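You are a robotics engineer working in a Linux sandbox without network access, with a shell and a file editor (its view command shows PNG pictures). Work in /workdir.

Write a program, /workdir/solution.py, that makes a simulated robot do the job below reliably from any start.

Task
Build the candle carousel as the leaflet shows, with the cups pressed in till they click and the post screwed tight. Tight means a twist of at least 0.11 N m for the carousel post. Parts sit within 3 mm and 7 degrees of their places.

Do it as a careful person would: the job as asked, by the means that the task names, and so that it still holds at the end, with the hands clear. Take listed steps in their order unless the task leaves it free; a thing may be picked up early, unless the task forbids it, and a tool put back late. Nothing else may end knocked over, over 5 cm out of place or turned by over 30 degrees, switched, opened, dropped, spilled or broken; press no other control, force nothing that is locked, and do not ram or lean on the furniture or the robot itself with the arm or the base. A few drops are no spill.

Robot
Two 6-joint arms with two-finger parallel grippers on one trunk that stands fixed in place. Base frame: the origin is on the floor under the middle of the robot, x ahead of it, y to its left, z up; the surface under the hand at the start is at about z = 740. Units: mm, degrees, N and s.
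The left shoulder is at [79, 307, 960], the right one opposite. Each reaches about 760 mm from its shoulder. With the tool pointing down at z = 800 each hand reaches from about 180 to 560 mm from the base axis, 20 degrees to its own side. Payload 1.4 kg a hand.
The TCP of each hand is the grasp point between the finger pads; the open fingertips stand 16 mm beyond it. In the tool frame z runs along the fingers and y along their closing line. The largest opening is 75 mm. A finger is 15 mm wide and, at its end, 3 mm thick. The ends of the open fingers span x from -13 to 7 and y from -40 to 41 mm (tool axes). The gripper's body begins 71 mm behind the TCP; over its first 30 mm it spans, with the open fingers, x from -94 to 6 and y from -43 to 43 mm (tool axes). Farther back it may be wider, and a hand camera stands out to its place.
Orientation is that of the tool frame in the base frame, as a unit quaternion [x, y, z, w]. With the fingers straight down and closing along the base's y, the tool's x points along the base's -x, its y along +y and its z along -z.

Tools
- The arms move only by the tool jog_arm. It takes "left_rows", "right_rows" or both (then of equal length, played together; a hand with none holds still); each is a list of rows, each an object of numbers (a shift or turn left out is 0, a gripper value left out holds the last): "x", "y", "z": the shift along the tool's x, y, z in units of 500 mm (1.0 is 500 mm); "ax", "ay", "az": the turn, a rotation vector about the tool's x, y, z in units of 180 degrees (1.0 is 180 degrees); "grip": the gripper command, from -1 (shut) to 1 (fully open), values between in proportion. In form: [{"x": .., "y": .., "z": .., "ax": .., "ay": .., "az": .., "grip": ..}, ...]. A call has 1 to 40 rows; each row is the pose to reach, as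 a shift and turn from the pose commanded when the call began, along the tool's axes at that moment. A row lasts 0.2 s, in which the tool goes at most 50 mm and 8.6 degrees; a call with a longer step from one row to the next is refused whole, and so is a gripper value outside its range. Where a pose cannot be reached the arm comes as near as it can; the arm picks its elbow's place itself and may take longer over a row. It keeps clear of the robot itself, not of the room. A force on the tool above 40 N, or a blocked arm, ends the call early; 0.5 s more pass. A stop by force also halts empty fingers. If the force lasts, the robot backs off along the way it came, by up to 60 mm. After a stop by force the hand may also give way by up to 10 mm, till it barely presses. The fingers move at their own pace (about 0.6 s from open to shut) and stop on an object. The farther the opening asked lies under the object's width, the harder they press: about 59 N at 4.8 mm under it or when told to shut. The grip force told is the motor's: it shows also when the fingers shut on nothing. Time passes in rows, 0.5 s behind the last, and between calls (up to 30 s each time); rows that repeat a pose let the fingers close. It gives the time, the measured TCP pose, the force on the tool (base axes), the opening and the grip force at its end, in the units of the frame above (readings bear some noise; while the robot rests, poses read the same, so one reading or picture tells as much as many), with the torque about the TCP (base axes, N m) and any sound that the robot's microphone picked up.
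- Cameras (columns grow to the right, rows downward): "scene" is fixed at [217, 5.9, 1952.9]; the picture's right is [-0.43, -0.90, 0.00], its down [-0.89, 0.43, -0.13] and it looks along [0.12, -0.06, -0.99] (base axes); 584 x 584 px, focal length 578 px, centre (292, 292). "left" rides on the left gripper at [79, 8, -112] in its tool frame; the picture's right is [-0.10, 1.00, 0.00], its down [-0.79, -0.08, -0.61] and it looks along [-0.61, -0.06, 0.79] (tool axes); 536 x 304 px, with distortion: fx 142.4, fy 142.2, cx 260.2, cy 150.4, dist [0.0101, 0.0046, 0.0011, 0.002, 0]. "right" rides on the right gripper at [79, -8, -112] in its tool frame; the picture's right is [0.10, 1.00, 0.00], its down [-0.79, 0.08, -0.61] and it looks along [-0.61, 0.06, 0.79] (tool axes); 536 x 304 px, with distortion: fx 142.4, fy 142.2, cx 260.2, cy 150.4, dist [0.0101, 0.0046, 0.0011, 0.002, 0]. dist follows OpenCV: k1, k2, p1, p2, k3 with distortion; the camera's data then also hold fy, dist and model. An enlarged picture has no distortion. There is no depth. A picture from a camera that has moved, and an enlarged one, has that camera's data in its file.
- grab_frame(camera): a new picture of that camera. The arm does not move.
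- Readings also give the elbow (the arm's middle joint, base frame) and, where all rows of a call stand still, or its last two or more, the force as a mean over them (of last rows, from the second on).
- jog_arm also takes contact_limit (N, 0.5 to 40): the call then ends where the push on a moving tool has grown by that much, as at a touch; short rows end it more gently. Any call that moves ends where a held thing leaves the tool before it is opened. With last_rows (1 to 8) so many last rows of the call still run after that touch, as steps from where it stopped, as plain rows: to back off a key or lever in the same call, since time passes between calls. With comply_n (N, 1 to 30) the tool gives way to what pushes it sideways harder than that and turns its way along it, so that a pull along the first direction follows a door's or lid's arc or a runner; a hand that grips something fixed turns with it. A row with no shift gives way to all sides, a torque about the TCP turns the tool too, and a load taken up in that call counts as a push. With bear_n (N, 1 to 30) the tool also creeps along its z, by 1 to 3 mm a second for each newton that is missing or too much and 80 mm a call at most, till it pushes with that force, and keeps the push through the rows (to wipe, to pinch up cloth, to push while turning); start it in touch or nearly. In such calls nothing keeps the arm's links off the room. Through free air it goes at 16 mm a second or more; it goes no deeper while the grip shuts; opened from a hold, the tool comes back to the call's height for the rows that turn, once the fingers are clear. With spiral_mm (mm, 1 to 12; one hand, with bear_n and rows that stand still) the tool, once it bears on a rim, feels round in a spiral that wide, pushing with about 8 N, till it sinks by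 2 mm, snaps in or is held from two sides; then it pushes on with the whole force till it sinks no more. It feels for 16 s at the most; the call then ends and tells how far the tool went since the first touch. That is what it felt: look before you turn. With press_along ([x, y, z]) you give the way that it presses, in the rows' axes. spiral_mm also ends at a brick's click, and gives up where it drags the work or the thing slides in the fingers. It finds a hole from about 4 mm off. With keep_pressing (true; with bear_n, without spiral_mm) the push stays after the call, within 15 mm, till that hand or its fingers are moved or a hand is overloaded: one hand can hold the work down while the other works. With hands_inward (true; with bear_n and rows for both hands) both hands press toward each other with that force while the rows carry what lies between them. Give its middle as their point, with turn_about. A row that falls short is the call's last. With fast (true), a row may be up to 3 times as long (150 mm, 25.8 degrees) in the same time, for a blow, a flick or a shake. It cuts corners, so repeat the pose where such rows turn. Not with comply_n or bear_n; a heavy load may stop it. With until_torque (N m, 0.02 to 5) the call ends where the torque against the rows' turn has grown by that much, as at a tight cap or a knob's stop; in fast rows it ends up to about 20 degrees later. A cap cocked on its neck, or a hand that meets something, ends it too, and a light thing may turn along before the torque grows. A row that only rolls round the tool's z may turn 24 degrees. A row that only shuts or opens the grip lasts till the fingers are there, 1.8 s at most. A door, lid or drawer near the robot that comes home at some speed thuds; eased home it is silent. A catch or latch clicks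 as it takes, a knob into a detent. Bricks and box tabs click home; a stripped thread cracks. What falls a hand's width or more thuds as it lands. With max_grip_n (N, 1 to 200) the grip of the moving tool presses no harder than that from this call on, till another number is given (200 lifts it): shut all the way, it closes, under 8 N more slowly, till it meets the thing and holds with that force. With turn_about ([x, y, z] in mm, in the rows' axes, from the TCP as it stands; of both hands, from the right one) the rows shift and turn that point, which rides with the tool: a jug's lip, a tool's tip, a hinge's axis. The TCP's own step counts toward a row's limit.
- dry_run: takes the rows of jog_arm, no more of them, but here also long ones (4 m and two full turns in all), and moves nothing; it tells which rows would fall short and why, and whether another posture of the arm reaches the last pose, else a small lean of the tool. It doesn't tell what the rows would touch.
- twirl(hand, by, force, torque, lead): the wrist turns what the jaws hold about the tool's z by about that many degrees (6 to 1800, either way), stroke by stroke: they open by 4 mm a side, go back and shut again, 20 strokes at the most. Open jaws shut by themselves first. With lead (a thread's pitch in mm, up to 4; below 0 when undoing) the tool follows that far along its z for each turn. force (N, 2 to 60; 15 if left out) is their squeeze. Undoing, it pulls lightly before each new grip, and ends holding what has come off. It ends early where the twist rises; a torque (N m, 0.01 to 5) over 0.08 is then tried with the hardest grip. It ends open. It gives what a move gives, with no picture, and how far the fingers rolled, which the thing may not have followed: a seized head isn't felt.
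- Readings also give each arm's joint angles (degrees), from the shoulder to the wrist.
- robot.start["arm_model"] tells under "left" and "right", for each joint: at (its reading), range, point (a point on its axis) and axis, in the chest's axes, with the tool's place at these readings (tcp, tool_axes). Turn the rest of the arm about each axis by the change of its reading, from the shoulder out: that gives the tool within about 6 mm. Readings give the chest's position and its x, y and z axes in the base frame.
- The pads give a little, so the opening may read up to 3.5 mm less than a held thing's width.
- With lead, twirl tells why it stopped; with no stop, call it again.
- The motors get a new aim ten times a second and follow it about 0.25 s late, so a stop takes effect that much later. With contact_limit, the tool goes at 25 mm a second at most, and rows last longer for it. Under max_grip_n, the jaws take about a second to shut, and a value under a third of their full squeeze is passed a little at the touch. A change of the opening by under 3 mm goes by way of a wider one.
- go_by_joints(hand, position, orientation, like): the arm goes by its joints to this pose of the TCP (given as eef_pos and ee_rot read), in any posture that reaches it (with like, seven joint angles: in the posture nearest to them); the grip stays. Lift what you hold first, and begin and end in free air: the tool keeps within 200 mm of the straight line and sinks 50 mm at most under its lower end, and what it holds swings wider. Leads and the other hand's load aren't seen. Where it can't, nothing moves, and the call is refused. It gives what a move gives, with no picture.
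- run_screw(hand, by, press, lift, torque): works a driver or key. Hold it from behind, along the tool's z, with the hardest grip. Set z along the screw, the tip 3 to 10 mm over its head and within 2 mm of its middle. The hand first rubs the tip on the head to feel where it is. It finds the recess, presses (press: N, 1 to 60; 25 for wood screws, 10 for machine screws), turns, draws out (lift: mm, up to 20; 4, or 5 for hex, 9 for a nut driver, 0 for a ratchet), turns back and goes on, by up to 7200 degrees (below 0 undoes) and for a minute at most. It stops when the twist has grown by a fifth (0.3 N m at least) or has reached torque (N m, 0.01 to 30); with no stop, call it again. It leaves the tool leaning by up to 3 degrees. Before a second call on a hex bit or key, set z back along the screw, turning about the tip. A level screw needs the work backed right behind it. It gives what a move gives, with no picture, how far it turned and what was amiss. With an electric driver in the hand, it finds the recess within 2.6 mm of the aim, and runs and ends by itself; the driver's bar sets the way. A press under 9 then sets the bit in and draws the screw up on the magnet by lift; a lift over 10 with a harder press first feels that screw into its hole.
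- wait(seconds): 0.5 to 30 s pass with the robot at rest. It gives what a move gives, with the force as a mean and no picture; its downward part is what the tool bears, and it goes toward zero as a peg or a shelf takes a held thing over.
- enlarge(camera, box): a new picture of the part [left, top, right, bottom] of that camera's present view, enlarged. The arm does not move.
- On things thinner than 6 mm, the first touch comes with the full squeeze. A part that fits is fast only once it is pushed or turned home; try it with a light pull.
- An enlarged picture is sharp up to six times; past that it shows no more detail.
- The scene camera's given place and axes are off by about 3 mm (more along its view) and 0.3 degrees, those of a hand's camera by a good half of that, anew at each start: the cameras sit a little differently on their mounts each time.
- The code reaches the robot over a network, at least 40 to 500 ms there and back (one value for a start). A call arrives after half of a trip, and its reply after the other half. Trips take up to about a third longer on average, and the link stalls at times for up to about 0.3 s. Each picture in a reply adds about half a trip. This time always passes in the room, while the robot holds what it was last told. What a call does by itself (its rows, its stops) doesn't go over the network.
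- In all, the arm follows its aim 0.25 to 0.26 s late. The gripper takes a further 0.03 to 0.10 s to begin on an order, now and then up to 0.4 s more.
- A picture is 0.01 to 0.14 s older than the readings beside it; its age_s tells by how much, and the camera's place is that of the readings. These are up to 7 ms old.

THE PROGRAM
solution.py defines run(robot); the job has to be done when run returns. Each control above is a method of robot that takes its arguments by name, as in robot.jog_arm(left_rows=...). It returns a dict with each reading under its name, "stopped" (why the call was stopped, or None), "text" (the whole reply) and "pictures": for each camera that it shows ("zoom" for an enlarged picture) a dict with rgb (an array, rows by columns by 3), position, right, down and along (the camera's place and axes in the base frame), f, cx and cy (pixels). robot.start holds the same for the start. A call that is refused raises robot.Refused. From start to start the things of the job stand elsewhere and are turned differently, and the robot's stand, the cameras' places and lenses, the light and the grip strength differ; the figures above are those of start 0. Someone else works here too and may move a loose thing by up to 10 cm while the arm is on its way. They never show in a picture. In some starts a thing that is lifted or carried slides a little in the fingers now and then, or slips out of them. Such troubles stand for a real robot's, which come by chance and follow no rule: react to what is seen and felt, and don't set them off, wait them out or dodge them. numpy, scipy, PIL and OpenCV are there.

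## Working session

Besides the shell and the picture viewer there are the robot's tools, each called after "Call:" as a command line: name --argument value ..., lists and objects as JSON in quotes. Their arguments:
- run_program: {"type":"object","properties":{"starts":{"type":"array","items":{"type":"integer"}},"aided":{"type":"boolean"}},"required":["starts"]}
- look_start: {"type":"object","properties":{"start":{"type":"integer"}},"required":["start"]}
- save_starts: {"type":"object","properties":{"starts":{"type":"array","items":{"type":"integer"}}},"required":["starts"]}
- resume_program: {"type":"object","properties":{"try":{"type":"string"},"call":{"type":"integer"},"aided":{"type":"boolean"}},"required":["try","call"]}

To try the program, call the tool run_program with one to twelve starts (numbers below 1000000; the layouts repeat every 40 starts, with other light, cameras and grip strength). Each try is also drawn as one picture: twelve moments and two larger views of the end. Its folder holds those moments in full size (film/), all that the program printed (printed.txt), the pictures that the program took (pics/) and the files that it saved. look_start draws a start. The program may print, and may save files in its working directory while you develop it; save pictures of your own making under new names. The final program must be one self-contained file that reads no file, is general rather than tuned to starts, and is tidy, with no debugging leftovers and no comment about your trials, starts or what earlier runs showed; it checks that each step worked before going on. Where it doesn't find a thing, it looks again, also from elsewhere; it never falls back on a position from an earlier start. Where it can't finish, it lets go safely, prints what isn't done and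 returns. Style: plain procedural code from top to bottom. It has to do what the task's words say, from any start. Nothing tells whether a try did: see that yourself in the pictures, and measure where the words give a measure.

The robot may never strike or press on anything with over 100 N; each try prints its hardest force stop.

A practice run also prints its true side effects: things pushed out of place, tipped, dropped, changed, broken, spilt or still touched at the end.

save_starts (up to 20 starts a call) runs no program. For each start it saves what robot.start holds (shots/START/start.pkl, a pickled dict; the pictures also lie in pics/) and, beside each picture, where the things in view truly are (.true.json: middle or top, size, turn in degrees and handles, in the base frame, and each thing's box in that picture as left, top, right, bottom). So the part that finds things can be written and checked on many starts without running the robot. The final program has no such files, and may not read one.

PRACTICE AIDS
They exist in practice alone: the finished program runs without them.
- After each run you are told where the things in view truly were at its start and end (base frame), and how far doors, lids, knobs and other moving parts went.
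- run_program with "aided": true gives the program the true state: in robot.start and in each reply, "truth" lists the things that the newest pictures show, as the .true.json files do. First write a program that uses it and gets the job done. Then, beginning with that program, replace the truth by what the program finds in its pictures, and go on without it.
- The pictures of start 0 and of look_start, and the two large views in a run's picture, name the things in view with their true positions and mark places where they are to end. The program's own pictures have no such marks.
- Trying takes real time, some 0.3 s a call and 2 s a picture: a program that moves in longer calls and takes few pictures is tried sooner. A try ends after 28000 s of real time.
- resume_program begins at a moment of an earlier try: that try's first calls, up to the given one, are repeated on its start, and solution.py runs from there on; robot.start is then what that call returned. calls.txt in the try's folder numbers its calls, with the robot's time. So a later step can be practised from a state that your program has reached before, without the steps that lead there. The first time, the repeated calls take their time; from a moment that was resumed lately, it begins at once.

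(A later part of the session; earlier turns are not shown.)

```bash
cd /workdir && cat src/4_arm.py
```

```text
# ---------------------------------------------------------------- moving an arm

FRICTION = np.array([0.13, 0.25, 0.2, 0.2, 0.17, 0.2])      # how far each joint stays behind its command
STIFFNESS = np.array([80.0, 80, 80, 11, 10, 10])            # N m per radian
ARM_FLEX = 0.2                                              # mm per N that the readings do not show
FULL_OPENING = 75.0


def call(control, **arguments):
    state["reading"] = getattr(state["robot"], control)(**arguments)
    state["clicks"] += any(sound in state["reading"]["text"].partition("heard:")[2] for sound in ("snap", "click"))
    return state["reading"]


def joints_of(hand):
    return np.delete(state["reading"][hand + "_joint angles"], 2) + state[hand]["offsets"]


def tool_of(hand):
    return tool_at(hand, joints_of(hand))


def opening_of(hand):
    return state["reading"][hand + "_grip_width"]


def row_of(pose):
    step = as_step(pose)
    return dict(zip(("x", "y", "z", "ax", "ay", "az"), map(float, np.r_[step[:3] / 500, step[3:] / 180])))


def subdivide(hand, path, millimetres, degrees):
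    """Cut a path of joint angles into steps in which the tool goes no farther than this."""
    fine = [np.asarray(path[0])]
    for start, end in zip(path, path[1:]):
        tools = tool_at(hand, np.linspace(start, end, 9))
        steps = inv(tools[:-1]) @ tools[1:]
        angles = Rotation.from_matrix(steps[:, :3, :3]).magnitude()
        count = 8 * max(norm(steps[:, :3, 3], axis=1).max() / millimetres, np.degrees(angles.max()) / degrees)
        fine += list(np.linspace(start, end, int(count) + 2)[1:])
    return np.array(fine)


def give(hand, joints, force):
    """How far the soft joints must be sent beyond a posture, to press straight down with the fingertips."""
    nudged = tool_at(hand, joints[..., None, :] + np.vstack([np.zeros(6), np.eye(6) * 0.01]))
    heights = put(nudged, [(0, 0, 10)])[..., 0, 2] / 1000
    return np.degrees(force * (heights[..., :1] - heights[..., 1:]) / np.radians(0.01) / STIFFNESS)


def aim_of(hand):
    """The posture that the next move starts from: in free air the measured one, in touch the one last aimed at."""
    return joints_of(hand) if state[hand]["force"] is None else state[hand]["aim"]


def follow(hand, path, pace=35.0, force=None, **options):
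    """Drive through these joint angles, making up for the joints' friction; in touch, press down with a force."""
    arm = state[hand]
    path = subdivide(hand, [aim_of(hand), *path], pace, min(6.5, pace))
    pushes = give(hand, path, force or 0.0)
    ramp = int(np.ceil(abs((force or 0.0) - (arm["force"] or 0.0)) / 2))
    pushes = np.vstack([np.linspace(arm["push"], pushes[0], ramp + 1), pushes[1:]])
    path = np.vstack([np.tile(path[0], (ramp, 1)), path])
    for first in range(0, len(path) - 1, 36):
        origin = inv(tool_at(hand, path[first] - arm["offsets"] + arm["slack"] + arm["push"]))
        rows = []
        for k in range(first + 1, min(first + 37, len(path))):
            slack = np.clip(arm["slack"] + 3 * (path[k] - path[k - 1]), -FRICTION, FRICTION)
            rows.append(row_of(origin @ tool_at(hand, path[k] - arm["offsets"] + slack + pushes[k])))
            arm.update(aim=path[k], slack=slack, push=pushes[k], force=force)
        if call("jog_arm", **{hand + "_rows": rows + rows[-1:]}, **options)["stopped"]:
            arm.update(slack=np.zeros(6), push=np.zeros(6), force=None)
            return state["reading"]["stopped"]
    return None


def line_to(hand, goal):
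    """The joint angles along a straight move of the tool."""
    start = tool_at(hand, aim_of(hand))
    step = as_step(inv(start) @ goal)
    count = int(max(norm(step[:3]) / 8, norm(step[3:]) / 4)) + 1
    return joints_for(hand, np.array([start @ from_step(step * (k + 1) / count) for k in range(count)]))


def reachable(hand, joints):
    if not np.all(joint_room(hand, joints) > 0):
        raise Trouble(f"the work is out of the {hand} arm's reach")
    return joints


def drive(hand, path, pace, force=None):
    stopped = follow(hand, path, pace, force)
    if stopped:
        raise Trouble(f"the {hand} arm was stopped: {stopped}")


def move(hand, goal, pace=12.0, force=None):
    drive(hand, reachable(hand, line_to(hand, goal)), pace, force)


def settle(hand, goal, within, blocked=6.0):
    """Move straight, then correct by the readings; if the hand stays far behind, something is in its way."""
    for _ in range(3):
        move(hand, goal)
        miss = norm((tool_of(hand) - goal)[:3, 3] * [1, 1, 0.6])
        if miss > blocked:
            state[hand]["force"] = 0.0
            relax(hand)
            raise Trouble(f"something is in the way of the {hand} hand")
        if miss < within:
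            return


def relax(hand):
    """Take the push off the hand, leaving it where it has got to."""
    if state[hand]["force"] is not None:
        follow(hand, [joints_of(hand)], 12.0)


def set_fingers(hand, opening, squeeze=200):
    grip = float(np.clip(2 * opening / FULL_OPENING - 1, -1, 1))
    call("jog_arm", **{hand + "_rows": [dict(grip=grip)]}, max_grip_n=squeeze)
    return opening_of(hand)


# ---------------------------------------------------------------- keeping clear

SHELF = make_model([(slab((-80, 172), (-430, 430), (812, 877)), "dark"),
                    (lathe((45, 877), (45, 1500), count=12), "dark")]
                   + [(lathe((58, 877), (58, 1015), count=12) + [60, y, 0], "dark") for y in (-300, 300)], step=30)
FOREARM_BALLS = np.array([(0, 0, 0, 48)] + [(x, 0, ELBOW_OFFSET, 42) for x in (20, 70, 120, 170, 210)], float)
WRIST_BALLS = np.array([(0, -22, 0, 44), (0, 22, 0, 44), (25, 0, 55, 46), (WRIST, 0, 55, 40), (WRIST, 0, 0, 40)]
                       + [(WRIST + x, y, 80, 22) for x, y, _ in ring(19, count=6)], float)
BODY_BALLS = np.array([(x, y, -80, 16) for x in (-72, -44, -16) for y in (-33, -11, 11, 33)]
                      + [(x, y, z, 7.5) for x in (-88, -1) for y in np.linspace(-39, 39, 8) for z in (-64, -78)]
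                      + [(-78, y, -100, 16) for y in (-10, 10)] + [(-44, 0, z, 33) for z in (-110, -138)], float)
CAMERA_BALLS = np.array([(x, 0, -122, 6) for x in range(-5, 70, 12)] + [(86, 0, -122, 11)], float)


def finger_balls(opening):
    """Balls (x, y, z, radius) that fill the fingers, in the tool frame."""
    balls = []
    for z in (14.8, 12.5, 10, 7, 4, 0, -4, -9, -15, -22, -30, -40, -50, -60):
        back = np.interp(z, (-57, -45, -12, 14, 16), (-90, -64, -30, -8, -6))
        inner, outer = np.interp(z, (-60, -12, 14), (2.3, 0.7, 0.25)), np.interp(z, (-60, -12, 15), (27, 7.4, 2.7))
        radius = (outer - inner) / 2
        for x in np.linspace(back + radius, 6.3 - radius, 2 + int((6.3 - back - 2 * radius) / max(4, 1.7 * radius))):
            balls += [(x, side * (opening / 2 + inner + radius), z, radius) for side in (-1, 1)]
    return np.array(balls)


def hand_balls(hand, opening):
    """The whole hand, thickened the more the farther from the fingertips."""
    balls = np.vstack([finger_balls(opening), BODY_BALLS, CAMERA_BALLS + [0, 8 * SIDE[hand], 0, 0]])
    balls[:, 3] += np.interp(norm(balls[:, :3] - [0, 0, 14], axis=1), (0, 60, 160), (0, 1.8, 10))
    return balls


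def part_balls(kind, in_hand):
    points = MODELS[kind]["point"]
    points = put(in_hand, points[np.unique(np.round(points / 5), axis=0, return_index=True)[1]])
    return np.c_[points, np.ones(len(points))]


def centres_of(frames, balls):
    """Where the balls' centres lie with each of the frames; the array runs over frames, axes and balls."""
    return (frames[..., :3, :].reshape(-1, 4) @ np.c_[balls[:, :3], np.ones(len(balls))].T).reshape(-1, 3, len(balls))


def arm_balls(hand, joints, carried):
    """Centres and radii of the balls that fill forearm, wrist and what the wrist carries."""
    _, fore, wrist, tool = links(hand, joints)
    groups = (fore, FOREARM_BALLS), (wrist, WRIST_BALLS), (tool, carried)
    return np.concatenate([centres_of(*group) for group in groups], 2), np.concatenate([balls[:, 3] for _, balls in groups])


def model_gaps(centres, radii, obstacles, far=25.0):
    """For each set of balls, its gap to the nearest of the obstacles (model, pose), as far as this matters."""
    gaps = np.full(len(centres), float(far))
    lows, highs = centres - (radii + far), centres + (radii + far)
    set_low, set_high, ball_low, ball_high = lows.min(2), highs.max(2), lows.min(0).T, highs.max(0).T
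    for model, pose in obstacles:
        for (corners, _), planes in zip(model["solids"], model["planes"]):
            corners = put(pose, corners)
            low, high = corners.min(0), corners.max(0)
            balls = np.flatnonzero(np.all((ball_high > low) & (ball_low < high), 1))
            if len(balls):
                sets = np.flatnonzero(np.all((set_high > low) & (set_low < high), 1))
                near = abs(centres[sets][:, :, balls] - (low + high)[:, None] / 2) - (high - low)[:, None] / 2
                row, ball = np.nonzero(near.max(1) < radii[balls] + far)
                row, ball, planes = sets[row], balls[ball], planes @ inv(pose)
                np.minimum.at(gaps, row, np.max(planes[:, :3] @ centres[row, :, ball].T + planes[:, 3:], 0) - radii[ball])
    return gaps


def placed(some_things):
    return [(MODELS[thing["kind"]], thing["pose"]) for thing in some_things]


def other_hand(hand):
    return HANDS[1 - HANDS.index(hand)]


def parked(hand):
    return joints_for(hand, shift(300, 390 * SIDE[hand], 1060) @ pointing(20 * SIDE[hand], 20))


def gaps_at(hand, joints, carried, around, other_joints=None, far=25.0):
    """For each posture, the arm's gap to things, wall and robot, and its height over the table."""
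    centres, radii = arm_balls(hand, joints, carried)
    heights = np.min(centres[:, Z] - radii, 1) - state["floor"]
    gaps = model_gaps(centres, radii, placed(around) + [(SHELF, np.eye(4))], far)
    gaps = np.minimum(gaps, state["wall"] - np.max(centres[:, Y] + radii, 1))
    centres, radii = centres[:, :, radii > 14], radii[radii > 14]
    other = other_hand(hand)
    other_joints = parked(other) if other_joints is None else other_joints
    other_centres, other_radii = arm_balls(other, other_joints, hand_balls(other, FULL_OPENING))
    low, high = (centres - radii).min(2), (centres + radii).max(2)
    for centre, radius in zip(other_centres[0].T[other_radii > 14], other_radii[other_radii > 14] + 30):
        sets = np.flatnonzero(np.maximum(low - centre, centre - high).max(1) < radius + far)
        gaps[sets] = np.minimum(gaps[sets], np.min(norm(centres[sets] - centre[:, None], axis=1) - radii, 1) - radius)
    upper = links(hand, joints)[0]
    own = centres[:, :, len(FOREARM_BALLS):] - upper[:, :3, 3:]
    own -= upper[:, :3, 2:3] * np.clip(np.sum(own * upper[:, :3, 2:3], 1, keepdims=True), 0, UPPER_ARM)
    gaps = np.minimum(gaps, np.min(norm(own, axis=1) - radii[len(FOREARM_BALLS):], 1) - 45)
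    return np.c_[gaps, heights]


def carried_by(hand):
    arm = state[hand]
    load = [part_balls(rider["kind"], arm["in hand"] @ inv(arm["load"]["pose"]) @ rider["pose"])
            for rider in (with_riders(arm["load"]) if arm["load"] else [])]
    return np.vstack([hand_balls(hand, opening_of(hand))] + load)


def joint_room(hand, joints):
    """How many degrees a posture is from the nearest joint limit or the stretched elbow."""
    told = joints - state[hand]["offsets"]
    room = np.minimum(told - JOINT_LOW, JOINT_HIGH - told).min(-1)
    return np.nan_to_num(np.minimum(room, 0.55 * (told[..., 2] - 27)), nan=-1.0)


def route(hand, goal):
    """A path of joint angles through free air to the goal posture; where none has wide gaps, narrower ones will do."""
    start, carried, around = joints_of(hand), carried_by(hand), apart_from(state[hand]["load"])
    ends, other_joints = np.array([start, goal]), joints_of(other_hand(hand))
    end_tools, end_gaps = tool_at(hand, ends), gaps_at(hand, ends, carried, around, other_joints)

    def clear(joints, caution=1.0):
        """Close to an end that is tight itself, less is asked for."""
        away = np.maximum(norm(tool_at(hand, joints)[:, None, :3, 3] - end_tools[:, :3, 3], axis=2) - 12, 0)
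        wanted = np.min(end_gaps - 1.5 / caution + caution * away[..., None] * [0.12, 0.4], 1)
        wanted = np.minimum(wanted, caution * np.array([16, 60]))
        return np.all(gaps_at(hand, joints, carried, around, other_joints, 17) >= wanted, 1)

    if clear(subdivide(hand, ends, 8, 3)).all():
        return [goal]
    sideways = shift(*np.vstack([np.zeros(3), ring(50, count=6)]).T)[:, None, None]
    rises = sideways @ shift(z=np.array([10.0, 30, 60, 110, 170, 240]))[:, None] @ end_tools
    backs = end_tools @ shift(z=-np.array([30.0, 70, 130]))[:, None]
    nodes = np.vstack([joints_for(hand, rises[0]).reshape(-1, 6), joints_for(hand, backs).reshape(-1, 6)])
    for count, scatter, caution in ((40, 10, 1), (120, 18, 1), (150, 14, 0.6), (300, 25, 0.35)):
        between = start + dice.uniform(-0.1, 1.1, (count, 1)) * (goal - start)
        nodes = np.vstack([nodes, between + dice.normal([0, -scatter, -scatter / 2, 0, 0, 0], scatter, (count, 6))])
        nodes = np.vstack([nodes, joints_for(hand, rises[1:]).reshape(-1, 6)]) if count == 120 else nodes
        points = nodes[joint_room(hand, nodes) > 2]
        points = np.vstack([ends, points[clear(points, caution)] if len(points) else points])
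        lengths = norm((points[:, None] - points) * [1, 1, 0.8, 0.5, 0.5, 0.4], axis=2) + 5
        lengths += lengths ** 2 / (200 * caution ** 2) * (count > 40)
        checked = set()
        while len(checked) < 2 * count:
            before = dijkstra(lengths, indices=0, return_predecessors=True)[1]
            if before[1] < 0:
                break
            chain = [1]
            while chain[0] != 0:
                chain.insert(0, before[chain[0]])
            for edge in zip(chain, chain[1:]):
                if edge not in checked:
                    checked.add(edge)
                    if not clear(subdivide(hand, points[list(edge)], 8, 3), caution).all():
                        lengths[edge] = lengths[edge[::-1]] = np.inf
                        break
            else:
                log('route', count, len(chain)) if count > 40 else 0  # DEV
                return list(points[chain[1:]])
    raise Trouble(f"no free way for the {hand} arm")


def travel(hand, goal):
    """Take the arm through free air to the goal posture."""
    drive(hand, route(hand, reachable(hand, goal)), 35.0 if state[hand]["load"] is None else 25.0)


def park(hand):
    if norm(joints_of(hand) - parked(hand)) > 12:
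        travel(hand, parked(hand))
```

```bash
cd /workdir && cat src/5_survey.py
```

```text
# ---------------------------------------------------------------- finding the things

def resting(height, pitch=0.0, roll=0.0):
    return shift(z=TABLE + height) @ turn(Y, pitch) @ turn(X, roll)


ALL_ROUND = np.arange(0.0, 360, 12)
# How each kind can lie on the table, the likeliest way first, and the turns that look different.
RESTING = {
    "base": [(resting(BASE_HEIGHT), np.arange(0.0, 90, 7.5))],
    "full rack": [(resting(0), np.arange(0.0, 360, 6))],
    "candle rack": [(resting(0), np.arange(0.0, 360, 6))],
    "vane rack": [(resting(0), np.arange(0.0, 180, 4))],
    "hub": [(resting(17), np.arange(0.0, 60, 7.5)), (resting(26.4, 143), ALL_ROUND[::2])],
    "cup": [(resting(12), [0]), (resting(16, 180), [0]), (resting(13.3, 45.5), ALL_ROUND[::2]),
            (resting(16.1, 116), ALL_ROUND[::2])],
    "candle": [(resting(6.5, 90), ALL_ROUND), (resting(0), [0])],
    "post": [(resting(10, 90), np.arange(0.0, 360, 6)), (resting(0), [0])],
    "vane": [(resting(*way), ALL_ROUND) for way in ((6.2, -4.2, -76.9), (7, -8.3, 90), (18.5, 6.7, 144.5), (26, 0, 0),
                                                    (11.5, 11, 10), (12, -20, -35), (22, 15, -70), (7, -8.3, -90))],
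}
# The colour that gives each kind away, its height, its least area, how far it may lie from the middle,
# and how well the model must fit for a find.
CLUES = {"base": ("brown", 20, 7000, 45, 0.5), "hub": ("brown", 20, 1500, 25, 0.55), "cup": ("brass", 15, 150, 18, 0.55),
         "candle": ("red", 8, 150, 25, 0.68), "post": ("wood", 10, 1000, 50, 0.68), "vane": ("steel", 15, 130, 32, 0.7),
         **dict.fromkeys(("full rack", "candle rack", "vane rack"), ("wood", 25, 2500, 90, 0.55))}
TOPS = {"base": 0, "hub": 0, "vane rack": 25.6, "candle rack": 27.6}     # what a part may have fallen onto
GOOD_FIT = 0.5      # enough where a thing is expected


def corners_of(thing):
    return put(thing["pose"], MODELS[thing["kind"]]["corners"])


def resting_ways(kind, picture, place, around, reach):
    """How a thing that shows near a place may lie: only vanes and what has fallen lie in more than one way."""
    if kind not in state["fallen"]:
        return RESTING[kind] if kind == "vane" else RESTING[kind][:1]
    levels = [TABLE]
    for thing in around:
        if thing["kind"] in TOPS:
            level = thing["pose"][2, 3] + TOPS[thing["kind"]]
            spot = on_level(picture, project(picture, [place])[0], level)
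            levels += [level] if model_gaps(spot[None, :, None], np.zeros(1), placed([thing]), reach)[0] < reach else []
    return [(shift(z=level - TABLE) @ rest, yaws) for level in levels for rest, yaws in RESTING[kind]]


def recognise(kind, picture, place, around, reach=None, ways=None):
    """The pose and quality of the best fitting thing of this kind near a place."""
    model, best = MODELS[kind], (None, 0.0)
    for rank, (rest, yaws) in enumerate(ways or resting_ways(kind, picture, place, around, 20)):
        turns = turn(Z, np.array(yaws, float))
        middles = put(turns @ rest, [model["middle"]])[:, 0]
        poses = shift(*(on_level(picture, project(picture, [place])[0], middles[0, 2]) - middles).T) @ turns @ rest
        loose = (3, 1.5, 1.5) if tilt_of(rest) < 1 and kind != "base" else (8, 6, 6)
        spread, search = (15, 15, *loose, 15), 2.5 + model["radius"] / 12
        for guess in match(model, poses, picture, reach or CLUES[kind][3], around)[:2]:
            pose, quality = fit(model, guess, picture, spread, search, around)
            if kind in ("base", "hub") and tilt_of(pose) < 15 and 0.3 < quality < 0.85:
                pose, quality = max((fit(model, turned, picture, spread, search / 2, around) for turned in pose @ turns),
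                                    key=lambda result: result[1])
            if quality - 0.05 * (rank > 0) > best[1]:
                best = pose, quality - 0.05 * (rank > 0)
        if best[1] > 0.85:
            break
    return best


def collect(kind, count, pictures):
    """Add things of one kind that the pictures show, the best seen first, till there are this many."""
    colour, height, area, _, sure = CLUES[kind]
    clues = [(pixels, place, picture) for picture in pictures for pixels, place in patches(picture, colour, height, area)]
    found = []
    for _, place, picture in sorted(clues, key=lambda clue: -clue[0])[:40]:
        if all(norm(place - seen) > 22 or merit < 0.55 for merit, _, seen in found):
            pose, quality = recognise(kind, picture, place, things)
            if quality > sure:
                found.append((quality - 0.25 * pixel_size(picture, place), pose, place))
    model = MODELS[kind]
    for _, pose, _ in sorted(found, key=lambda entry: -entry[0]):
        middle = put(pose, [model["middle"]])[0]
        apart = all(norm(middle - middle_of(thing)) > 25 for thing in all_of(kind))
        if apart and len(all_of(kind)) < count:
            add_thing(kind, pose)
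    return len(all_of(kind)) == count


def viewpoint(hand, point, distance, unlike=(), slant=0.0):
    """The cost and posture for seeing a point from above at this slant, and otherwise than from the given postures."""
    bearing = np.degrees(np.arctan2(*(point - arm_root(hand)[:3, 3])[1::-1]))
    swing, tilt, off_axis, farther = grid(np.arange(-90, 91, 22.5), np.arange(-40, 69, 6), (10, 17, 24),
                                          (1, 1.1, 1.25, 1.45, 1.7, 2.2, 3))
    tools = pointing(bearing + swing, tilt)
    sight = (tools @ turn(Y, -off_axis))[:, :3, 2]
    tools[:, :3, 3] = point - sight * (distance * farther)[:, None] - put(tools, [state[hand]["mount"][:3, 3]])[:, 0]
    joints = joints_for(hand, tools)
    cost = abs(np.degrees(np.arccos(-sight[:, 2])) - slant) + 50 * (farther - 1) + 0.15 * abs(swing) + 0.2 * off_axis
    for posture in unlike:
        cost += 80 * np.exp(-(norm(joints - posture, axis=1) / 70) ** 2)
    usable = np.flatnonzero(joint_room(hand, joints) > 4)
    for some in np.array_split(usable[np.argsort(cost[usable])], 1 + len(usable) // 100) if len(usable) else ():
        gaps = gaps_at(hand, joints[some], carried_by(hand), apart_from(state[hand]["load"]))
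        for k in some[np.all(gaps > [20, 60 if state["floor"] == TABLE else 0], 1)]:
            return cost[k], joints[k]
    return np.inf, np.full(6, np.nan)


def go_to(hand, joints):
    park(other_hand(hand))
    travel(hand, joints)
    return joints


def look_at(hand, point, distance, unlike=()):
    return go_to(hand, viewpoint(hand, point, distance, unlike)[1])


def table_pictures(round_number):
    """Pictures that cover the table; each round looks from other places."""
    pictures = []
    for hand in HANDS:
        for x in (230, 400, 570):
            spot = np.array([x, 280 * SIDE[hand], TABLE]) + (dice.uniform(-70, 70, 3) * [1, 1.5, 0] if round_number else 0)
            seen = state.setdefault(("seen from", hand, x), [])
            seen.append(look_at(hand, spot, 340, seen[-2:]))
            pictures += [snap(hand, spot + slab((-110, 160), ys, [0])) for ys in ((-400, 30), (-30, 400))]
    return pictures


def map_table(pictures):
    """Find the table's edges, the wall beside it and the leaflet on it, from where the table's colour shows."""
    xs, ys = np.arange(60.0, 1040, 4), np.arange(-900.0, 800, 4)
    cells = np.column_stack(grid(xs, ys, [TABLE]))
    blue = np.zeros((len(xs), len(ys)), np.float32)
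    for picture in pictures:
        pixels = project(picture, cells).reshape(len(xs), len(ys), 2).astype(np.float32)
        blue = np.maximum(blue, cv2.remap(picture["shares"]["table"] * (1 - picture["hidden"]), pixels, None,
                                          cv2.INTER_LINEAR))
    across, along = ys[(blue > 0.6).sum(0) > 35], xs[(blue > 0.6).sum(1) > 50]
    state["table"] = np.array([[min(along.min(), 170), across.min()], [along.max() + 100, across.max()]])
    state["table seen"] = np.array([[along.min(), across.min()], [along.max(), across.max()]])
    state["wall"] = across.max() + 100
    foot = np.ones((21, 121), np.float32)
    foot[10:, 8:-8] = -1
    best = []
    for yaw in np.arange(-12.0, 13, 2):
        canvas = cv2.warpAffine(np.pad(foot, ((15, 15), (0, 0))), cv2.getRotationMatrix2D((60, 25), yaw, 1), (121, 51))
        _, score, _, (column, row) = cv2.minMaxLoc(cv2.matchTemplate(blue - 0.5, canvas, cv2.TM_CCORR)[100:])
        best.append((score, xs[100 + row + 25] - 6, ys[column + 60], yaw))
    _, x, y, yaw = max(best)
    add_thing("leaflet", shift(x, y, TABLE) @ turn(Z, yaw))


def find_all(wanted, pictures):
    """Collect the wanted numbers of things; while some are missing, look again from elsewhere."""
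    for round_number in range(1, 5):
        if all([len(all_of(kind)) == count or collect(kind, count, pictures) for kind, count in wanted.items()]):
            return True
        if round_number < 4:
            pictures += table_pictures(round_number)
            pictures += [snap("scene", slab((x, x + 330), (y, y + 330), [TABLE])) for x in (150, 450)
                         for y in (-690, -380, -70, 240)] if round_number == 2 else []
    return False


# ---------------------------------------------------------------- calibration

def set_up(robot):
    state.clear()
    things.clear()
    state.update(robot=robot, reading=robot.start, wall=560.0, sightings=[], fallen=set(),
                 clicks=0, table=np.array([[90.0, -850], [1000, 700]]))
    state.update({"carried for": [], "hub turns": 0, "step": None, "part": None, "last trouble": "not all parts were found"})
    for hand in HANDS:
        arm = state[hand] = dict(offsets=np.zeros(6), root=np.zeros(3), slack=np.zeros(6), push=np.zeros(6), force=None,
                                 load=None, top=None, barred=[])
        arm["mount"] = arm["told mount"] = inv(tool_of(hand)) @ camera_pose(robot.start["pictures"][hand])


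def calibrate_camera(hand):
    """Find where the camera really sits on the hand, from how it sees the fingertips."""
    picture = snap(hand, put(tool_of(hand), slab((-30, 6), (-48, 48), (-20, 16))))
    picture["fingers"] = []
    model = make_model(finger_solids(opening_of(hand))[:2], step=0.8)
    guesses = picture["tool"] @ shift(*grid((-2.5, 2.5), (-2.5, 2.5), [0]))
    pose, quality = max((fit(model, guess, picture, (3, 3, 3, 0.02, 0.02, 0.02), 4, prior=picture["tool"])
                         for guess in guesses), key=lambda result: result[1])
    if quality > 0.4:
        state[hand]["mount"] = inv(pose) @ picture["eye"]
    return quality > 0.4


def solve_offsets(base):
    """Choose the offsets of the arms' joints and roots so that all sightings agree on a base that lies level.

    Someone may have moved the base between two sightings; that is assumed if it explains them far better.
    """
    hands, joints, seen = map(np.array, zip(*state["sightings"]))

    def sighted(values):
        tools = np.empty_like(seen)
        for hand, own in zip(HANDS, values[:18].reshape(2, 9)):
            tools[hands == hand] = shift(*own[6:] - state[hand]["root"]) @ tool_at(hand, joints[hands == hand] + own[:6])
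        return tools @ seen

    def bases(values):
        x, y, yaw = values[18:].reshape(2, 3).T
        return shift(x, y, TABLE + BASE_HEIGHT) @ turn(Z, yaw)

    def errors(values, unmoved):
        error = inv(bases(values))[(np.arange(len(seen)) >= unmoved).astype(int)] @ sighted(values)
        error = error @ turn(Z, -90 * np.round(yaw_of(error) / 90))
        steps = np.c_[error[:, :3, 3], Rotation.from_matrix(error[:, :3, :3]).as_rotvec(degrees=True)]
        return np.r_[3 * np.arcsinh(steps / [3, 3, 3, 1, 1, 1.3]).ravel(),
                     values[:18] / np.tile([1.5, 2, 2, 3, 3, 3, 6, 6, 5], 2)]

    start = np.ravel([np.r_[state[hand]["offsets"], state[hand]["root"]] for hand in HANDS])
    solutions = []
    for unmoved in range(len(seen)):
        ends = sighted(start)[[0, unmoved]]
        solution = least_squares(errors, np.r_[start, np.c_[ends[:, :2, 3], yaw_of(ends)].ravel()], args=(unmoved,),
                                 ftol=1e-4)
        solutions.append((solution.cost + 25 * (unmoved > 0), solution.x))
    values = min(solutions, key=lambda entry: entry[0])[1]
    log('costs', np.array([cost for cost, _ in solutions]).round())  # DEV
    for hand, own in zip(HANDS, values[:18].reshape(2, 9)):
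        state[hand].update(offsets=own[:6], root=own[6:])
    base["pose"] = bases(values)[1]


def calibrate_arm(hand, base, distances):
    """Look at the base from several sides and distances, and correct the joints' readings by it."""
    postures = [joints + state[hand]["offsets"] for side, joints, _ in state["sightings"] if side == hand]
    sighted, reach = 0, 20 if postures else 50
    for distance in distances * 2 + [340] * 2:
        postures.append(look_at(hand, base["pose"][:3, 3], max(distance, 3 * reach), postures))
        picture = snap(hand, corners_of(base), reach)
        pose, quality = recognise("base", picture, middle_of(base), others(base), reach + 25)
        reach = 15 if quality > 0.7 else 110
        if quality > 0.7:
            pose, quality = fit(MODELS["base"], pose, picture, (30, 30, 30, 10, 10, 10), 2, others(base))
            state["sightings"].append((hand, picture["joints"], inv(picture["tool"]) @ pose))
            solve_offsets(base)
            sighted += 1
        if sighted == len(distances):
            return
    if sighted < len(distances) / 2:
        raise Trouble(f"the {hand} camera does not see the base well enough")


def survey():
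    """Calibrate both arms and find everything on the table."""
    things.clear()
    state["floor"] = TABLE + 232
    for hand in HANDS:
        follow(hand, [joints_of(hand) - [0, 10, 0, 0, 0, 0]])
    for hand in HANDS:
        park(hand)
    for hand in HANDS:
        set_fingers(hand, FULL_OPENING)
        for x in (400, 300, 500):
            look_at(hand, np.array([x, 100 * SIDE[hand], TABLE]), 400)
            if calibrate_camera(hand):
                break
        else:
            raise Trouble(f"the {hand} camera does not see the fingers")
    if not find_all({"base": 1}, [snap("right", slab((280, 680), (-300, 200), [TABLE]))]):
        raise Trouble("the base was not found")
    base = all_of("base")[0]
    base["done"] = True
    for hand, distances in (("right", [340, 340, 400]), ("left", [340, 340, 400, 340]), ("right", [340])):
        calibrate_arm(hand, base, distances)
    state["floor"] = TABLE + 212
    pictures = table_pictures(0)
    map_table(pictures)
    find_all({"full rack": 1, "vane rack": 1, "hub": 1, "cup": 4, "vane": 6}, pictures)
    if not all_of("full rack"):
        raise Trouble("the rack with the candles was not found")
    rack = all_of("full rack")[0]
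    rack["kind"] = "candle rack"
    for kind, seat in [("post", RACKED_POST)] + [("candle", seat) for seat in RACKED_CANDLES]:
        add_thing(kind, rack["pose"] @ seat, rack)
    state["floor"] = TABLE
    for hand in HANDS[::-1]:
        calibrate_arm(hand, base, [220, 220, 260])
```

```bash
cd /workdir && cat src/6_plan.py
```

```text
# ---------------------------------------------------------------- choosing grasps

PAD = np.array([(-6, 0, 16), (4.7, 0, 16), (6.3, 0, 14), (6.3, 0, -12), (-29, 0, -12), (-8, 0, 14)])
FINGER_ROOM = 12.0      # how much wider than the part the fingers open
NUDGE = 45.0            # how far a part that cannot be taken is swept
HARD = 90.0             # the cost above which a part is hard to take
REGRASP = 25.0          # the cost of putting a part down to take it another way


def pinches(kind, frame, width, floor, depth=9.5, leans=np.arange(-50, 111, 10)):
    """Grasps (tool pose, width) that close along a frame's y and lean from its -z, the fingertips above a floor."""
    tools = pointing(0, leans.astype(float)) @ shift(1, 0, -depth)
    tools = frame @ shift(z=np.maximum(0, floor - put(tools, PAD)[..., 2].min(1))) @ tools
    balls = np.vstack([finger_balls(width + 2), finger_balls(width + FINGER_ROOM), BODY_BALLS,
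                       CAMERA_BALLS + [0, 0, 0, 18]])
    gaps = model_gaps(centres_of(tools, balls), balls[:, 3], [(MODELS[kind], np.eye(4))])
    return [(tool, width) for tool in tools[gaps > 0.3]]


def rod_pinches(kind, heights, width):
    """From the top end, and across the rod so shallowly that it can be taken lying."""
    grasps = pinches(kind, shift(z=heights[0]), width, -20)
    for height in heights:
        for pitch, leans in ((90, np.arange(0, 61, 15)), (-90, np.arange(-60, 1, 15))):
            grasps += pinches(kind, shift(z=height) @ turn(Y, pitch), width, 1.8 - width / 2, leans=leans)
    return grasps


def vane_pinches():
    """Across the block's ends at the two corners that the blade leaves free, across its sides, and from top to peg."""
    grasps = []
    for flip in turn(Z, np.array([0.0, 180])):
        for corner in (shift(0, -2.5, 15) @ turn(X, 35), shift(0, 2.5, 7) @ turn(X, 215)):
            grasps += pinches("vane", corner @ turn(Z, 90) @ flip, 16, -2.3, 11, np.arange(-50, 86, 7.5))
        grasps += pinches("vane", shift(-1, 0, 10) @ flip, 12, -7, leans=np.arange(-30, 61, 15))
        for rest, _ in RESTING["vane"][:2]:
            middle = put(rest, [(0, 0, 3)])[0]
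            grasps += pinches("vane", inv(rest) @ shift(*middle[:2], TABLE + 5) @ flip, 31, -3.5, 12, np.arange(-10, 51, 15))
    return grasps


RIM = shift(38, 0, -8.5) @ turn(Y, 90) @ turn(Z, np.array([90.0, -90]))      # where a hub on its back is taken
GRASPS = {
    "base": pinches("base", shift(z=8), 7.4, -5.5, leans=np.arange(-30, 51, 10)),
    "post": rod_pinches("post", (146, 90, 35), 20),
    "cup": pinches("cup", shift(z=8), 20.8, -6.5) + pinches("cup", shift(z=12), 20.8, -6.5, leans=np.arange(42, 58, 3))
    + pinches("cup", shift(z=-10) @ turn(X, 180), 15.8, -3.5, 12),
    "candle": rod_pinches("candle", [48], 12.5),
    "hub": pinches("hub", shift(z=15), 22, -12) + pinches("hub", shift(z=22), 22, -6.5, leans=np.arange(-20, 41, 10))
    + [grasp for frame in RIM for grasp in pinches("hub", frame, 17, -6, leans=np.arange(-30, 46, 15))],
    "vane": vane_pinches(),
}
# How high above its goal the hand waits and looks.
HOVER = {"base": 40, "post": 62, "cup": 35, "candle": 45, "hub": 55, "vane": 35}
# The parts in the leaflet's order: how many, what they go on, their seats there, how deep they go in,
# how hard they are pressed, and how near the seat they must then be.
PARTS = {
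    "post": dict(count=1, support="base", seats=[shift(z=4.5)], depth=8, push=3, within=2.5),
    "cup": dict(count=4, support="base", seats=CUP_HOLES @ shift(z=6), depth=6, push=14, within=0),
    "candle": dict(count=4, support="cup", seats=[shift(z=2)], depth=14, push=4, within=5),
    "hub": dict(count=1, support="post", seats=[shift(z=181)], depth=30, push=5, within=5),
    "vane": dict(count=6, support="hub", seats=SOCKETS, depth=12, push=4, within=3),
}
# The ways in which parts are put on the table, and ways from which they topple into the first of these when let go.
PUT_DOWN = {"post": [resting(0), resting(11.5, 90)], "cup": [rest for rest, _ in RESTING["cup"]],
            "candle": [resting(0), resting(6.5, 90)], "hub": [resting(17)],
            "vane": [RESTING["vane"][0][0], RESTING["vane"][2][0]]}
TOPPLING = {"hub": [resting(41.3, 40)], "vane": [resting(12, 0, -25), resting(16.1, -8, -125), resting(17.1, -8, -131)]}


def lack(value, wanted):
    return np.maximum(wanted - value, 0)


def rate(hand, tools, width, hover, around):
    """The cost of coming down to each of these tool poses; it rises steeply near the limits of what can be done."""
    cost = np.full(len(tools), np.inf)
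    balls = hand_balls(hand, width + FINGER_ROOM)
    height = np.min(tools[:, 2, :3] @ balls[:, :3].T - balls[:, 3], 1) + tools[:, 2, 3] - TABLE
    downward = np.flatnonzero((tools[:, Z, Z] < 0.05) & (abs(tools[:, Z, Y]) < 0.85) & (height > -1.5))
    for some in np.array_split(downward, 1 + len(downward) // 1000):
        joints = joints_for(hand, np.array([raised(tools[some], share * hover) for share in (0, 0.45, 1)]))
        room = joint_room(hand, joints).min(0)
        some, joints, room = some[room > 1], joints[:, room > 1], room[room > 1]
        if len(some):
            gap, height = gaps_at(hand, joints.reshape(-1, 6), balls, around, far=8).reshape(3, -1, 2).min(0).T
            sight = tools[some, :3, :3] @ (state[hand]["mount"][:3, 3] - [0, 0, 10])
            slant = np.degrees(np.arccos(sight[:, 2] / norm(sight, axis=1)))
            comfort = (lack(room, 14) ** 2 / 4 + 3 * lack(gap, 8) + lack(40, slant) ** 2 / 40 + 80 * tools[some, Z, Y] ** 2
                       + (180 - tilt_of(tools[some])) ** 2 / 150 + abs(joints[0, :, 4:] - [90, 0]).sum(1) / 30)
            risk = 20 * (lack(room, 5) + lack(gap, 0.8) + lack(height, -0.3))
            risk += sum(40 * (norm(joints - posture, axis=2).min(0) < 10) for posture in state[hand]["barred"])
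            cost[some] = np.where(np.minimum(gap, height) > -1.5, comfort + risk, np.inf)
    return cost


def rate_grasps(hand, kind, grasps, poses, around):
    """For each pose of a part and each grasp, the least cost and its tool pose; round parts may be taken from any side."""
    frames, widths = map(np.array, zip(*grasps))
    spins = turn(Z, np.arange(0.0, 1 if kind == "vane" else 360, 15))
    tools = (np.array(poses)[:, None] @ spins)[:, None] @ frames[:, None]
    cost = np.empty(tools.shape[:3])
    for width in set(widths):
        alike = tools[:, widths == width]
        cost[:, widths == width] = rate(hand, alike.reshape(-1, 4, 4), width, HOVER[kind], around).reshape(alike.shape[:3])
    return cost.min(2), np.take_along_axis(tools, cost.argmin(2)[..., None, None, None], 2)[:, :, 0]


def done_of(kind):
    return [thing for thing in all_of(kind) if thing["done"]]


def free_seats(kind):
    """The supports and seat numbers that wait for a part of this kind; vanes go in clockwise, to leave room for the hand."""
    def taken(support, number):
        return any(part["on"] is support and part["seat"] == number for part in done_of(kind))

    seats = [(support, number) for support in done_of(PARTS[kind]["support"]) for number in range(len(PARTS[kind]["seats"]))
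             if not taken(support, number)]
    return [(hub, number) for hub, number in seats if kind == "vane" and taken(hub, (number + 1) % 6)] or seats


def seat_pose(kind, support, number):
    return support["pose"] @ PARTS[kind]["seats"][number]


def rate_seats(hand, part, grasps):
    kind = part["kind"]
    return rate_grasps(hand, kind, grasps, [seat_pose(kind, *seat) for seat in free_seats(kind)], others(part))


def rate_finishes(part):
    """For each hand and grasp, the least cost of seating the part, and the turn of the hub that this takes."""
    turns = np.arange(-180.0, 180, 15) if part["kind"] == "vane" and state["hub turns"] < 4 else np.zeros(1)
    support = all_of(PARTS[part["kind"]]["support"])[0]
    pose, costs = support["pose"], []
    for degrees in turns:
        relocate(support, pose @ turn(Z, degrees))
        costs.append([rate_seats(hand, part, GRASPS[part["kind"]])[0].min(0) for hand in HANDS])
    relocate(support, pose)
    costs = np.array(costs) + np.where(turns == 0, 0, 8 + abs(turns) / 30)[:, None, None]
    return costs.min(0), turns[costs.argmin(0)]


def table_spots(thing, margin):
    """Places this far within the table's edges, and how much room each has all round once the thing is away."""
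    spots = np.column_stack(grid(np.arange(220.0, 600, 20), np.arange(-500.0, 501, 20), [TABLE + 10]))
    low, high = state["table seen"]
    spots = spots[np.all((spots[:, :2] > low + margin) & (spots[:, :2] < high - margin), 1)]
    shelf = SHELF, shift(z=TABLE - SHELF["corners"][:, 2].min())
    return spots, model_gaps(spots[..., None], np.zeros(1), placed(apart_from(thing)) + [shelf], 150)


def stretch(hand, points, easy):
    """A rough cost of working at each of these points; up to the easy distance from the shoulder it is nothing."""
    distance = norm((points - arm_root(hand)[:3, 3])[..., :2], axis=-1)
    return (lack(easy, distance) ** 2 + lack(distance, 300) ** 2) / 400


def crowding(spots, point):
    """A rough cost of having the carousel and a loose part this close together."""
    return lack(norm((spots - point)[:, :2], axis=1), 190) ** 2 / 100


def part_gaps(part, poses):
    balls = part_balls(part["kind"], np.eye(4))
    return model_gaps(centres_of(poses, balls), balls[:, 3], placed(others(part)))


def table_poses(part):
    """Poses for putting a part down at roomy spots handy for one arm or both; also each one's way of lying and gap."""
    kind, model = part["kind"], MODELS[part["kind"]]
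    spots, room = table_spots(part, model["radius"] + 20)
    left, right = (stretch(hand, spots, 330) for hand in HANDS)
    common = (norm(spots - middle_of(part), axis=1) / 100 + crowding(spots, all_of("base")[0]["pose"][:3, 3])
              + 3 * lack(room, min(model["radius"], 60) + 30))
    chosen, poses, ways = [], [], []
    for cost in [left, right, left + right] * 2:
        chosen.append(spots[np.argmin(cost + common + 1000 * sum(norm(spots - spot, axis=1) < 100 for spot in chosen))])
    for way, rest in enumerate(PUT_DOWN[kind] + TOPPLING.get(kind, [])):
        upright = kind != "vane" and abs(rest[2, 2]) > 0.99
        for pose in turn(Z, np.arange(0.0, 1 if upright else 360, 20 if kind == "vane" else 45)) @ rest:
            poses += [shift(*(spot - put(pose, [model["middle"]])[0])[:2]) @ pose for spot in chosen]
            ways += [way] * len(chosen)
    return np.array(poses), np.array(ways), part_gaps(part, np.array(poses))


def rate_detours(part, finishes):
    """The cost of going on from each grasp by way of the table, the table poses, and the cost from each of these."""
    poses, ways, gaps = table_poses(part)
    reach, _ = rate_picks(part, poses)
    detours, toppling = finishes, ways >= len(PUT_DOWN[part["kind"]])
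    for _ in range(4):
        onward = (reach + np.minimum(finishes, detours)[:, None]).min((0, 2))
        onward[toppling] = np.resize(onward[ways == 0], toppling.sum()) + 10
        onward[gaps < 8] = np.inf
        detours = REGRASP + (reach + onward[:, None]).min(1)
    return detours, poses[gaps >= 8], onward[gaps >= 8]


def grounded(part):
    """A part's pose, with the small error in height taken out if it lies on the table."""
    gap = corners_of(part)[:, 2].min() - TABLE
    return shift(z=-gap if gap < 4 else 0) @ part["pose"]


def rate_picks(part, poses):
    """For each hand, pose of the part and grasp, the cost of taking it, and the tool pose."""
    kind = part["kind"]
    return map(np.array, zip(*(rate_grasps(hand, kind, GRASPS[kind], poses, others(part)) for hand in HANDS)))


def pick_cost(part, around):
    """The least cost of taking a part as it lies among these things."""
    return min(rate_grasps(hand, part["kind"], GRASPS[part["kind"]], [grounded(part)], around)[0].min() for hand in HANDS)


def hemmed_in():
    """A vane that could hardly be taken any more once the carousel stands finished, if there is one."""
    finished = dict(kind="carousel", pose=all_of("base")[0]["pose"])
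    near = [vane for vane in all_of("vane") if vane["moves"] + vane["failures"] < 2
            and norm((middle_of(vane) - finished["pose"][:3, 3])[:2]) < 300]
    return next((vane for vane in near if pick_cost(vane, others(vane) + [finished]) > HARD), None)


def in_the_way(part):
    """A loose part that is better moved before this one is taken, if there is one."""
    cost = pick_cost(part, others(part))
    near = [thing for thing in others(part) if thing["kind"] in PARTS and not thing["done"]
            and thing["moves"] + thing["failures"] < 2 and norm(middle_of(thing) - middle_of(part)) < 250]
    least = pick_cost(part, others(part, *near)) if cost > HARD else cost
    if not least < cost - 30:
        return None
    for thing in list(near):
        rest = [other for other in near if other is not thing]
        near = rest if pick_cost(part, others(part, *rest)) < least + 10 else near
    return min(near, key=lambda thing: pick_cost(thing, others(thing)))


def plan_pick(part):
    """The hand, grasp and width to take a part with, and how far to turn the hub before that."""
    grasps, pose = GRASPS[part["kind"]], grounded(part)
    picks, tools = rate_picks(part, [pose])
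    picks = picks[:, 0] + dice.uniform(0, min(4 * part["failures"] + part["moves"] ** 2, 20), picks[:, 0].shape)
    finishes, turns = rate_finishes(part) if part["kind"] == state["step"] else np.zeros((2, *picks.shape))
    onward = finishes
    if np.min(picks + finishes) > picks.min() + REGRASP + 15:
        onward = np.minimum(finishes, rate_detours(part, finishes)[0])
    if not np.isfinite(picks + onward).any():
        raise Trouble(f"no way was found to take the {part['kind']} to its place")
    side, k = np.unravel_index(np.argmin(picks + onward), picks.shape)
    degrees = turns[side, k] if onward[side, k] == finishes[side, k] else 0
    log('plan', part["kind"], HANDS[side], k, 'pick %.0f onward %.0f finish %.0f best pick %.0f best finish %.0f' % (picks[side, k], onward[side, k], finishes[side, k], picks.min(), finishes.min()), 'turn', degrees, 'tilts', round(180 - tilt_of(tools[side, 0, k])), round(180 - tilt_of(grasps[k][0])))  # DEV
    return HANDS[side], inv(pose) @ tools[side, 0, k], grasps[k][1], degrees


def plan_nudge(part):
    """Hand, first and last tool pose and likely outcome of sweeping one end of a part along the table; None if needless."""
    as_it_lies = pick_cost(part, others(part))
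    if part["on"] or corners_of(part)[:, 2].min() > TABLE + 6 or as_it_lies < HARD + 40 * part["moves"]:
        return None
    middle, sizes, angle = cv2.minAreaRect(corners_of(part)[:, :2].astype(np.float32))
    half = abs(sizes[0] - sizes[1]) / 2 + 1
    end, way = grid((0, 180), np.arange(0.0, 360, 30))
    ends = shift(*middle, TABLE + 3) @ turn(Z, angle + 90 * (sizes[1] > sizes[0]) + end) @ shift(half)
    swing = np.degrees(np.arctan2(NUDGE * np.sin(np.radians(way)), 2 * half))
    outcomes = ends @ turn(Z, way) @ shift(NUDGE) @ turn(Z, swing - way) @ inv(ends) @ grounded(part)
    picks = np.minimum(next(rate_picks(part, outcomes)).min((0, 2)), 200)
    remote = np.min([stretch(hand, outcomes[:, :3, 3], 330) for hand in HANDS], 0) + 3 * lack(outcomes[:, X, 3], 260)
    afterwards = picks + remote / 3 + 10 * lack(part_gaps(part, outcomes), 8)
    k, back, azimuth, lean = grid(np.arange(len(way)), np.arange(12, 70, 8), np.arange(-120, 121, 20), np.arange(-45, 46, 15))
    sweeps = (ends @ turn(Z, way))[k] @ shift(np.linspace(-back, NUDGE - 15, 3))
    tools = shift(*np.moveaxis(sweeps[..., :3, 3], -1, 0)) @ pointing(azimuth, lean) @ shift(z=-15)
    tools[..., Z, 3] += 0.1 * abs(lean)
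    stages = list(zip(tools, (things, others(part), others(part))))
    costs = np.array([np.mean([rate(hand, stage, -FINGER_ROOM, 35, around) for stage, around in stages], 0) for hand in HANDS])
    total = costs + back + (afterwards + dice.uniform(0, 10 * part["moves"], len(way)))[k]
    side, best = np.unravel_index(total.argmin(), total.shape)
    if not costs[side, best] + picks[k[best]] < as_it_lies:
        return None
    log('nudge', part["kind"], middle_of(part), HANDS[side], 'cost %.0f' % costs[side, best], 'pick then %.0f' % picks[k[best]], end[k[best]], way[k[best]], back[best], lean[best])  # DEV
    return HANDS[side], tools[0, best], tools[-1, best], outcomes[k[best]]


def plan_put_down(hand, poses, onward):
    """The cost and pose of the best of the table poses for the part in the hand; it may be let go a little above."""
    arm = state[hand]
    lifts = np.array([0.0, 2, 4, 7, 11])
    costs, tools = rate_grasps(hand, arm["load"]["kind"], [(inv(arm["in hand"]), arm["width"])],
                               (shift(z=lifts)[:, None] @ poses).reshape(-1, 4, 4), others(arm["load"]))
    costs = costs[:, 0] + (np.minimum(onward, 1000) + lifts[:, None] ** 2).ravel()
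    return costs.min(), tools[costs.argmin(), 0] @ arm["in hand"]


def plan_set_aside(hand):
    """A pose on the table for the part in the hand, if possible lying the usual way."""
    poses, ways, gaps = table_poses(state[hand]["load"])
    cost, pose = plan_put_down(hand, poses, 50 * lack(gaps, 8) + 30 * (ways > 0))
    if not np.isfinite(cost):
        raise Trouble(f"no way was found to put the {state[hand]['load']['kind']} anywhere")
    return pose


def plan_delivery(hand):
    """Where to take the part in the hand: its pose there, and the seat, or None if it must go by way of the table."""
    arm = state[hand]
    part = arm["load"]
    if part["kind"] != state["step"] or not free_seats(part["kind"]):
        return plan_set_aside(hand), None
    costs, tools = rate_seats(hand, part, [(inv(arm["in hand"]), arm["width"])])
    costs = costs[:, 0] + dice.uniform(0, min(4 * part["failures"], 20), len(costs)) + 40 * arm["misses"]
    best = costs.argmin()
    log('seat costs', costs.round())  # DEV
    if costs[best] > 70:
        cost, pose = plan_put_down(hand, *rate_detours(part, rate_finishes(part)[0])[1:])
        log('table cost', cost.round(), pose[:3, 3], yaw_of(pose).round(), tilt_of(pose).round())  # DEV
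        if cost + REGRASP + 15 < costs[best]:
            return pose, None
    if not np.isfinite(costs[best]):
        return plan_set_aside(hand), None
    return tools[best, 0] @ arm["in hand"], free_seats(part["kind"])[best]


def plan_stroke(thing, degrees):
    """The hand and the row of grasps round a thing's axis that turn it by this much, or as far as is comfortable."""
    kind = thing["kind"]
    spins = turn(Z, np.arange(0.0, 360, 5) * np.sign(degrees))
    options = [(hand, grasp, width) for hand in HANDS for grasp, width in GRASPS[kind] if tilt_of(grasp) > 125]
    costs = np.array([rate(hand, thing["pose"] @ spins @ grasp, width, HOVER[kind], others(thing))
                      for hand, grasp, width in options])
    choices = []
    for steps in range(min(3, round(abs(degrees) / 5)), round(abs(degrees) / 5) + 1):
        worst = np.max([np.roll(costs, -k, 1) for k in range(steps + 1)], 0)
        choices.append((worst.min() + 12 * abs(degrees) / 5 / steps, steps, *np.unravel_index(worst.argmin(), worst.shape)))
    cost, steps, option, first = min(choices)
    if not np.isfinite(cost):
        raise Trouble(f"the {kind} cannot be turned where it stands")
    hand, grasp, width = options[option]
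    return hand, np.roll(spins, -first, 0)[:steps + 1] @ grasp, width


def plan_carry(base):
    """Hand, grasp, width, hover and goal for taking the carousel to where the arms work better; None if it stands well."""
    spots, room = table_spots(base, 110)
    spots = np.vstack([base["pose"][:3, 3], spots[room >= 110]])
    costs = []
    for kind in PARTS:
        costs += [np.min([stretch(hand, spots, 390) + stretch(hand, middle_of(part), 500) for hand in HANDS], 0)
                  for part in all_of(kind) if not part["done"]]
    costs = np.mean(costs, 0) + norm((spots - spots[0])[:, :2], axis=1) / 100
    costs += sum(crowding(spots, middle_of(vane)) for vane in all_of("vane")) / 2
    kind = "post" if done_of("post") else "base"
    for k in np.argsort(costs)[:10]:
        if costs[k] < costs[0] - 5:
            goal = shift(*(spots[k] - spots[0])[:2]) @ base["pose"]
            around = others(*done_of("post"))
            rated = [rate_grasps(hand, kind, GRASPS[kind], [base["pose"]], around) for hand in HANDS]
            ends = [rate_grasps(hand, kind, GRASPS[kind], [goal], apart_from(base)) for hand in HANDS]
            total = np.array([start[0][0] + end[0][0] for start, end in zip(rated, ends)])
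            if total.min() < 80:
                side, g = np.unravel_index(total.argmin(), total.shape)
                grasp = inv(base["pose"]) @ rated[side][1][0, g]
                return HANDS[side], grasp, GRASPS[kind][g][1], HOVER[kind], ends[side][1][0, g] @ inv(grasp)
    return None
```

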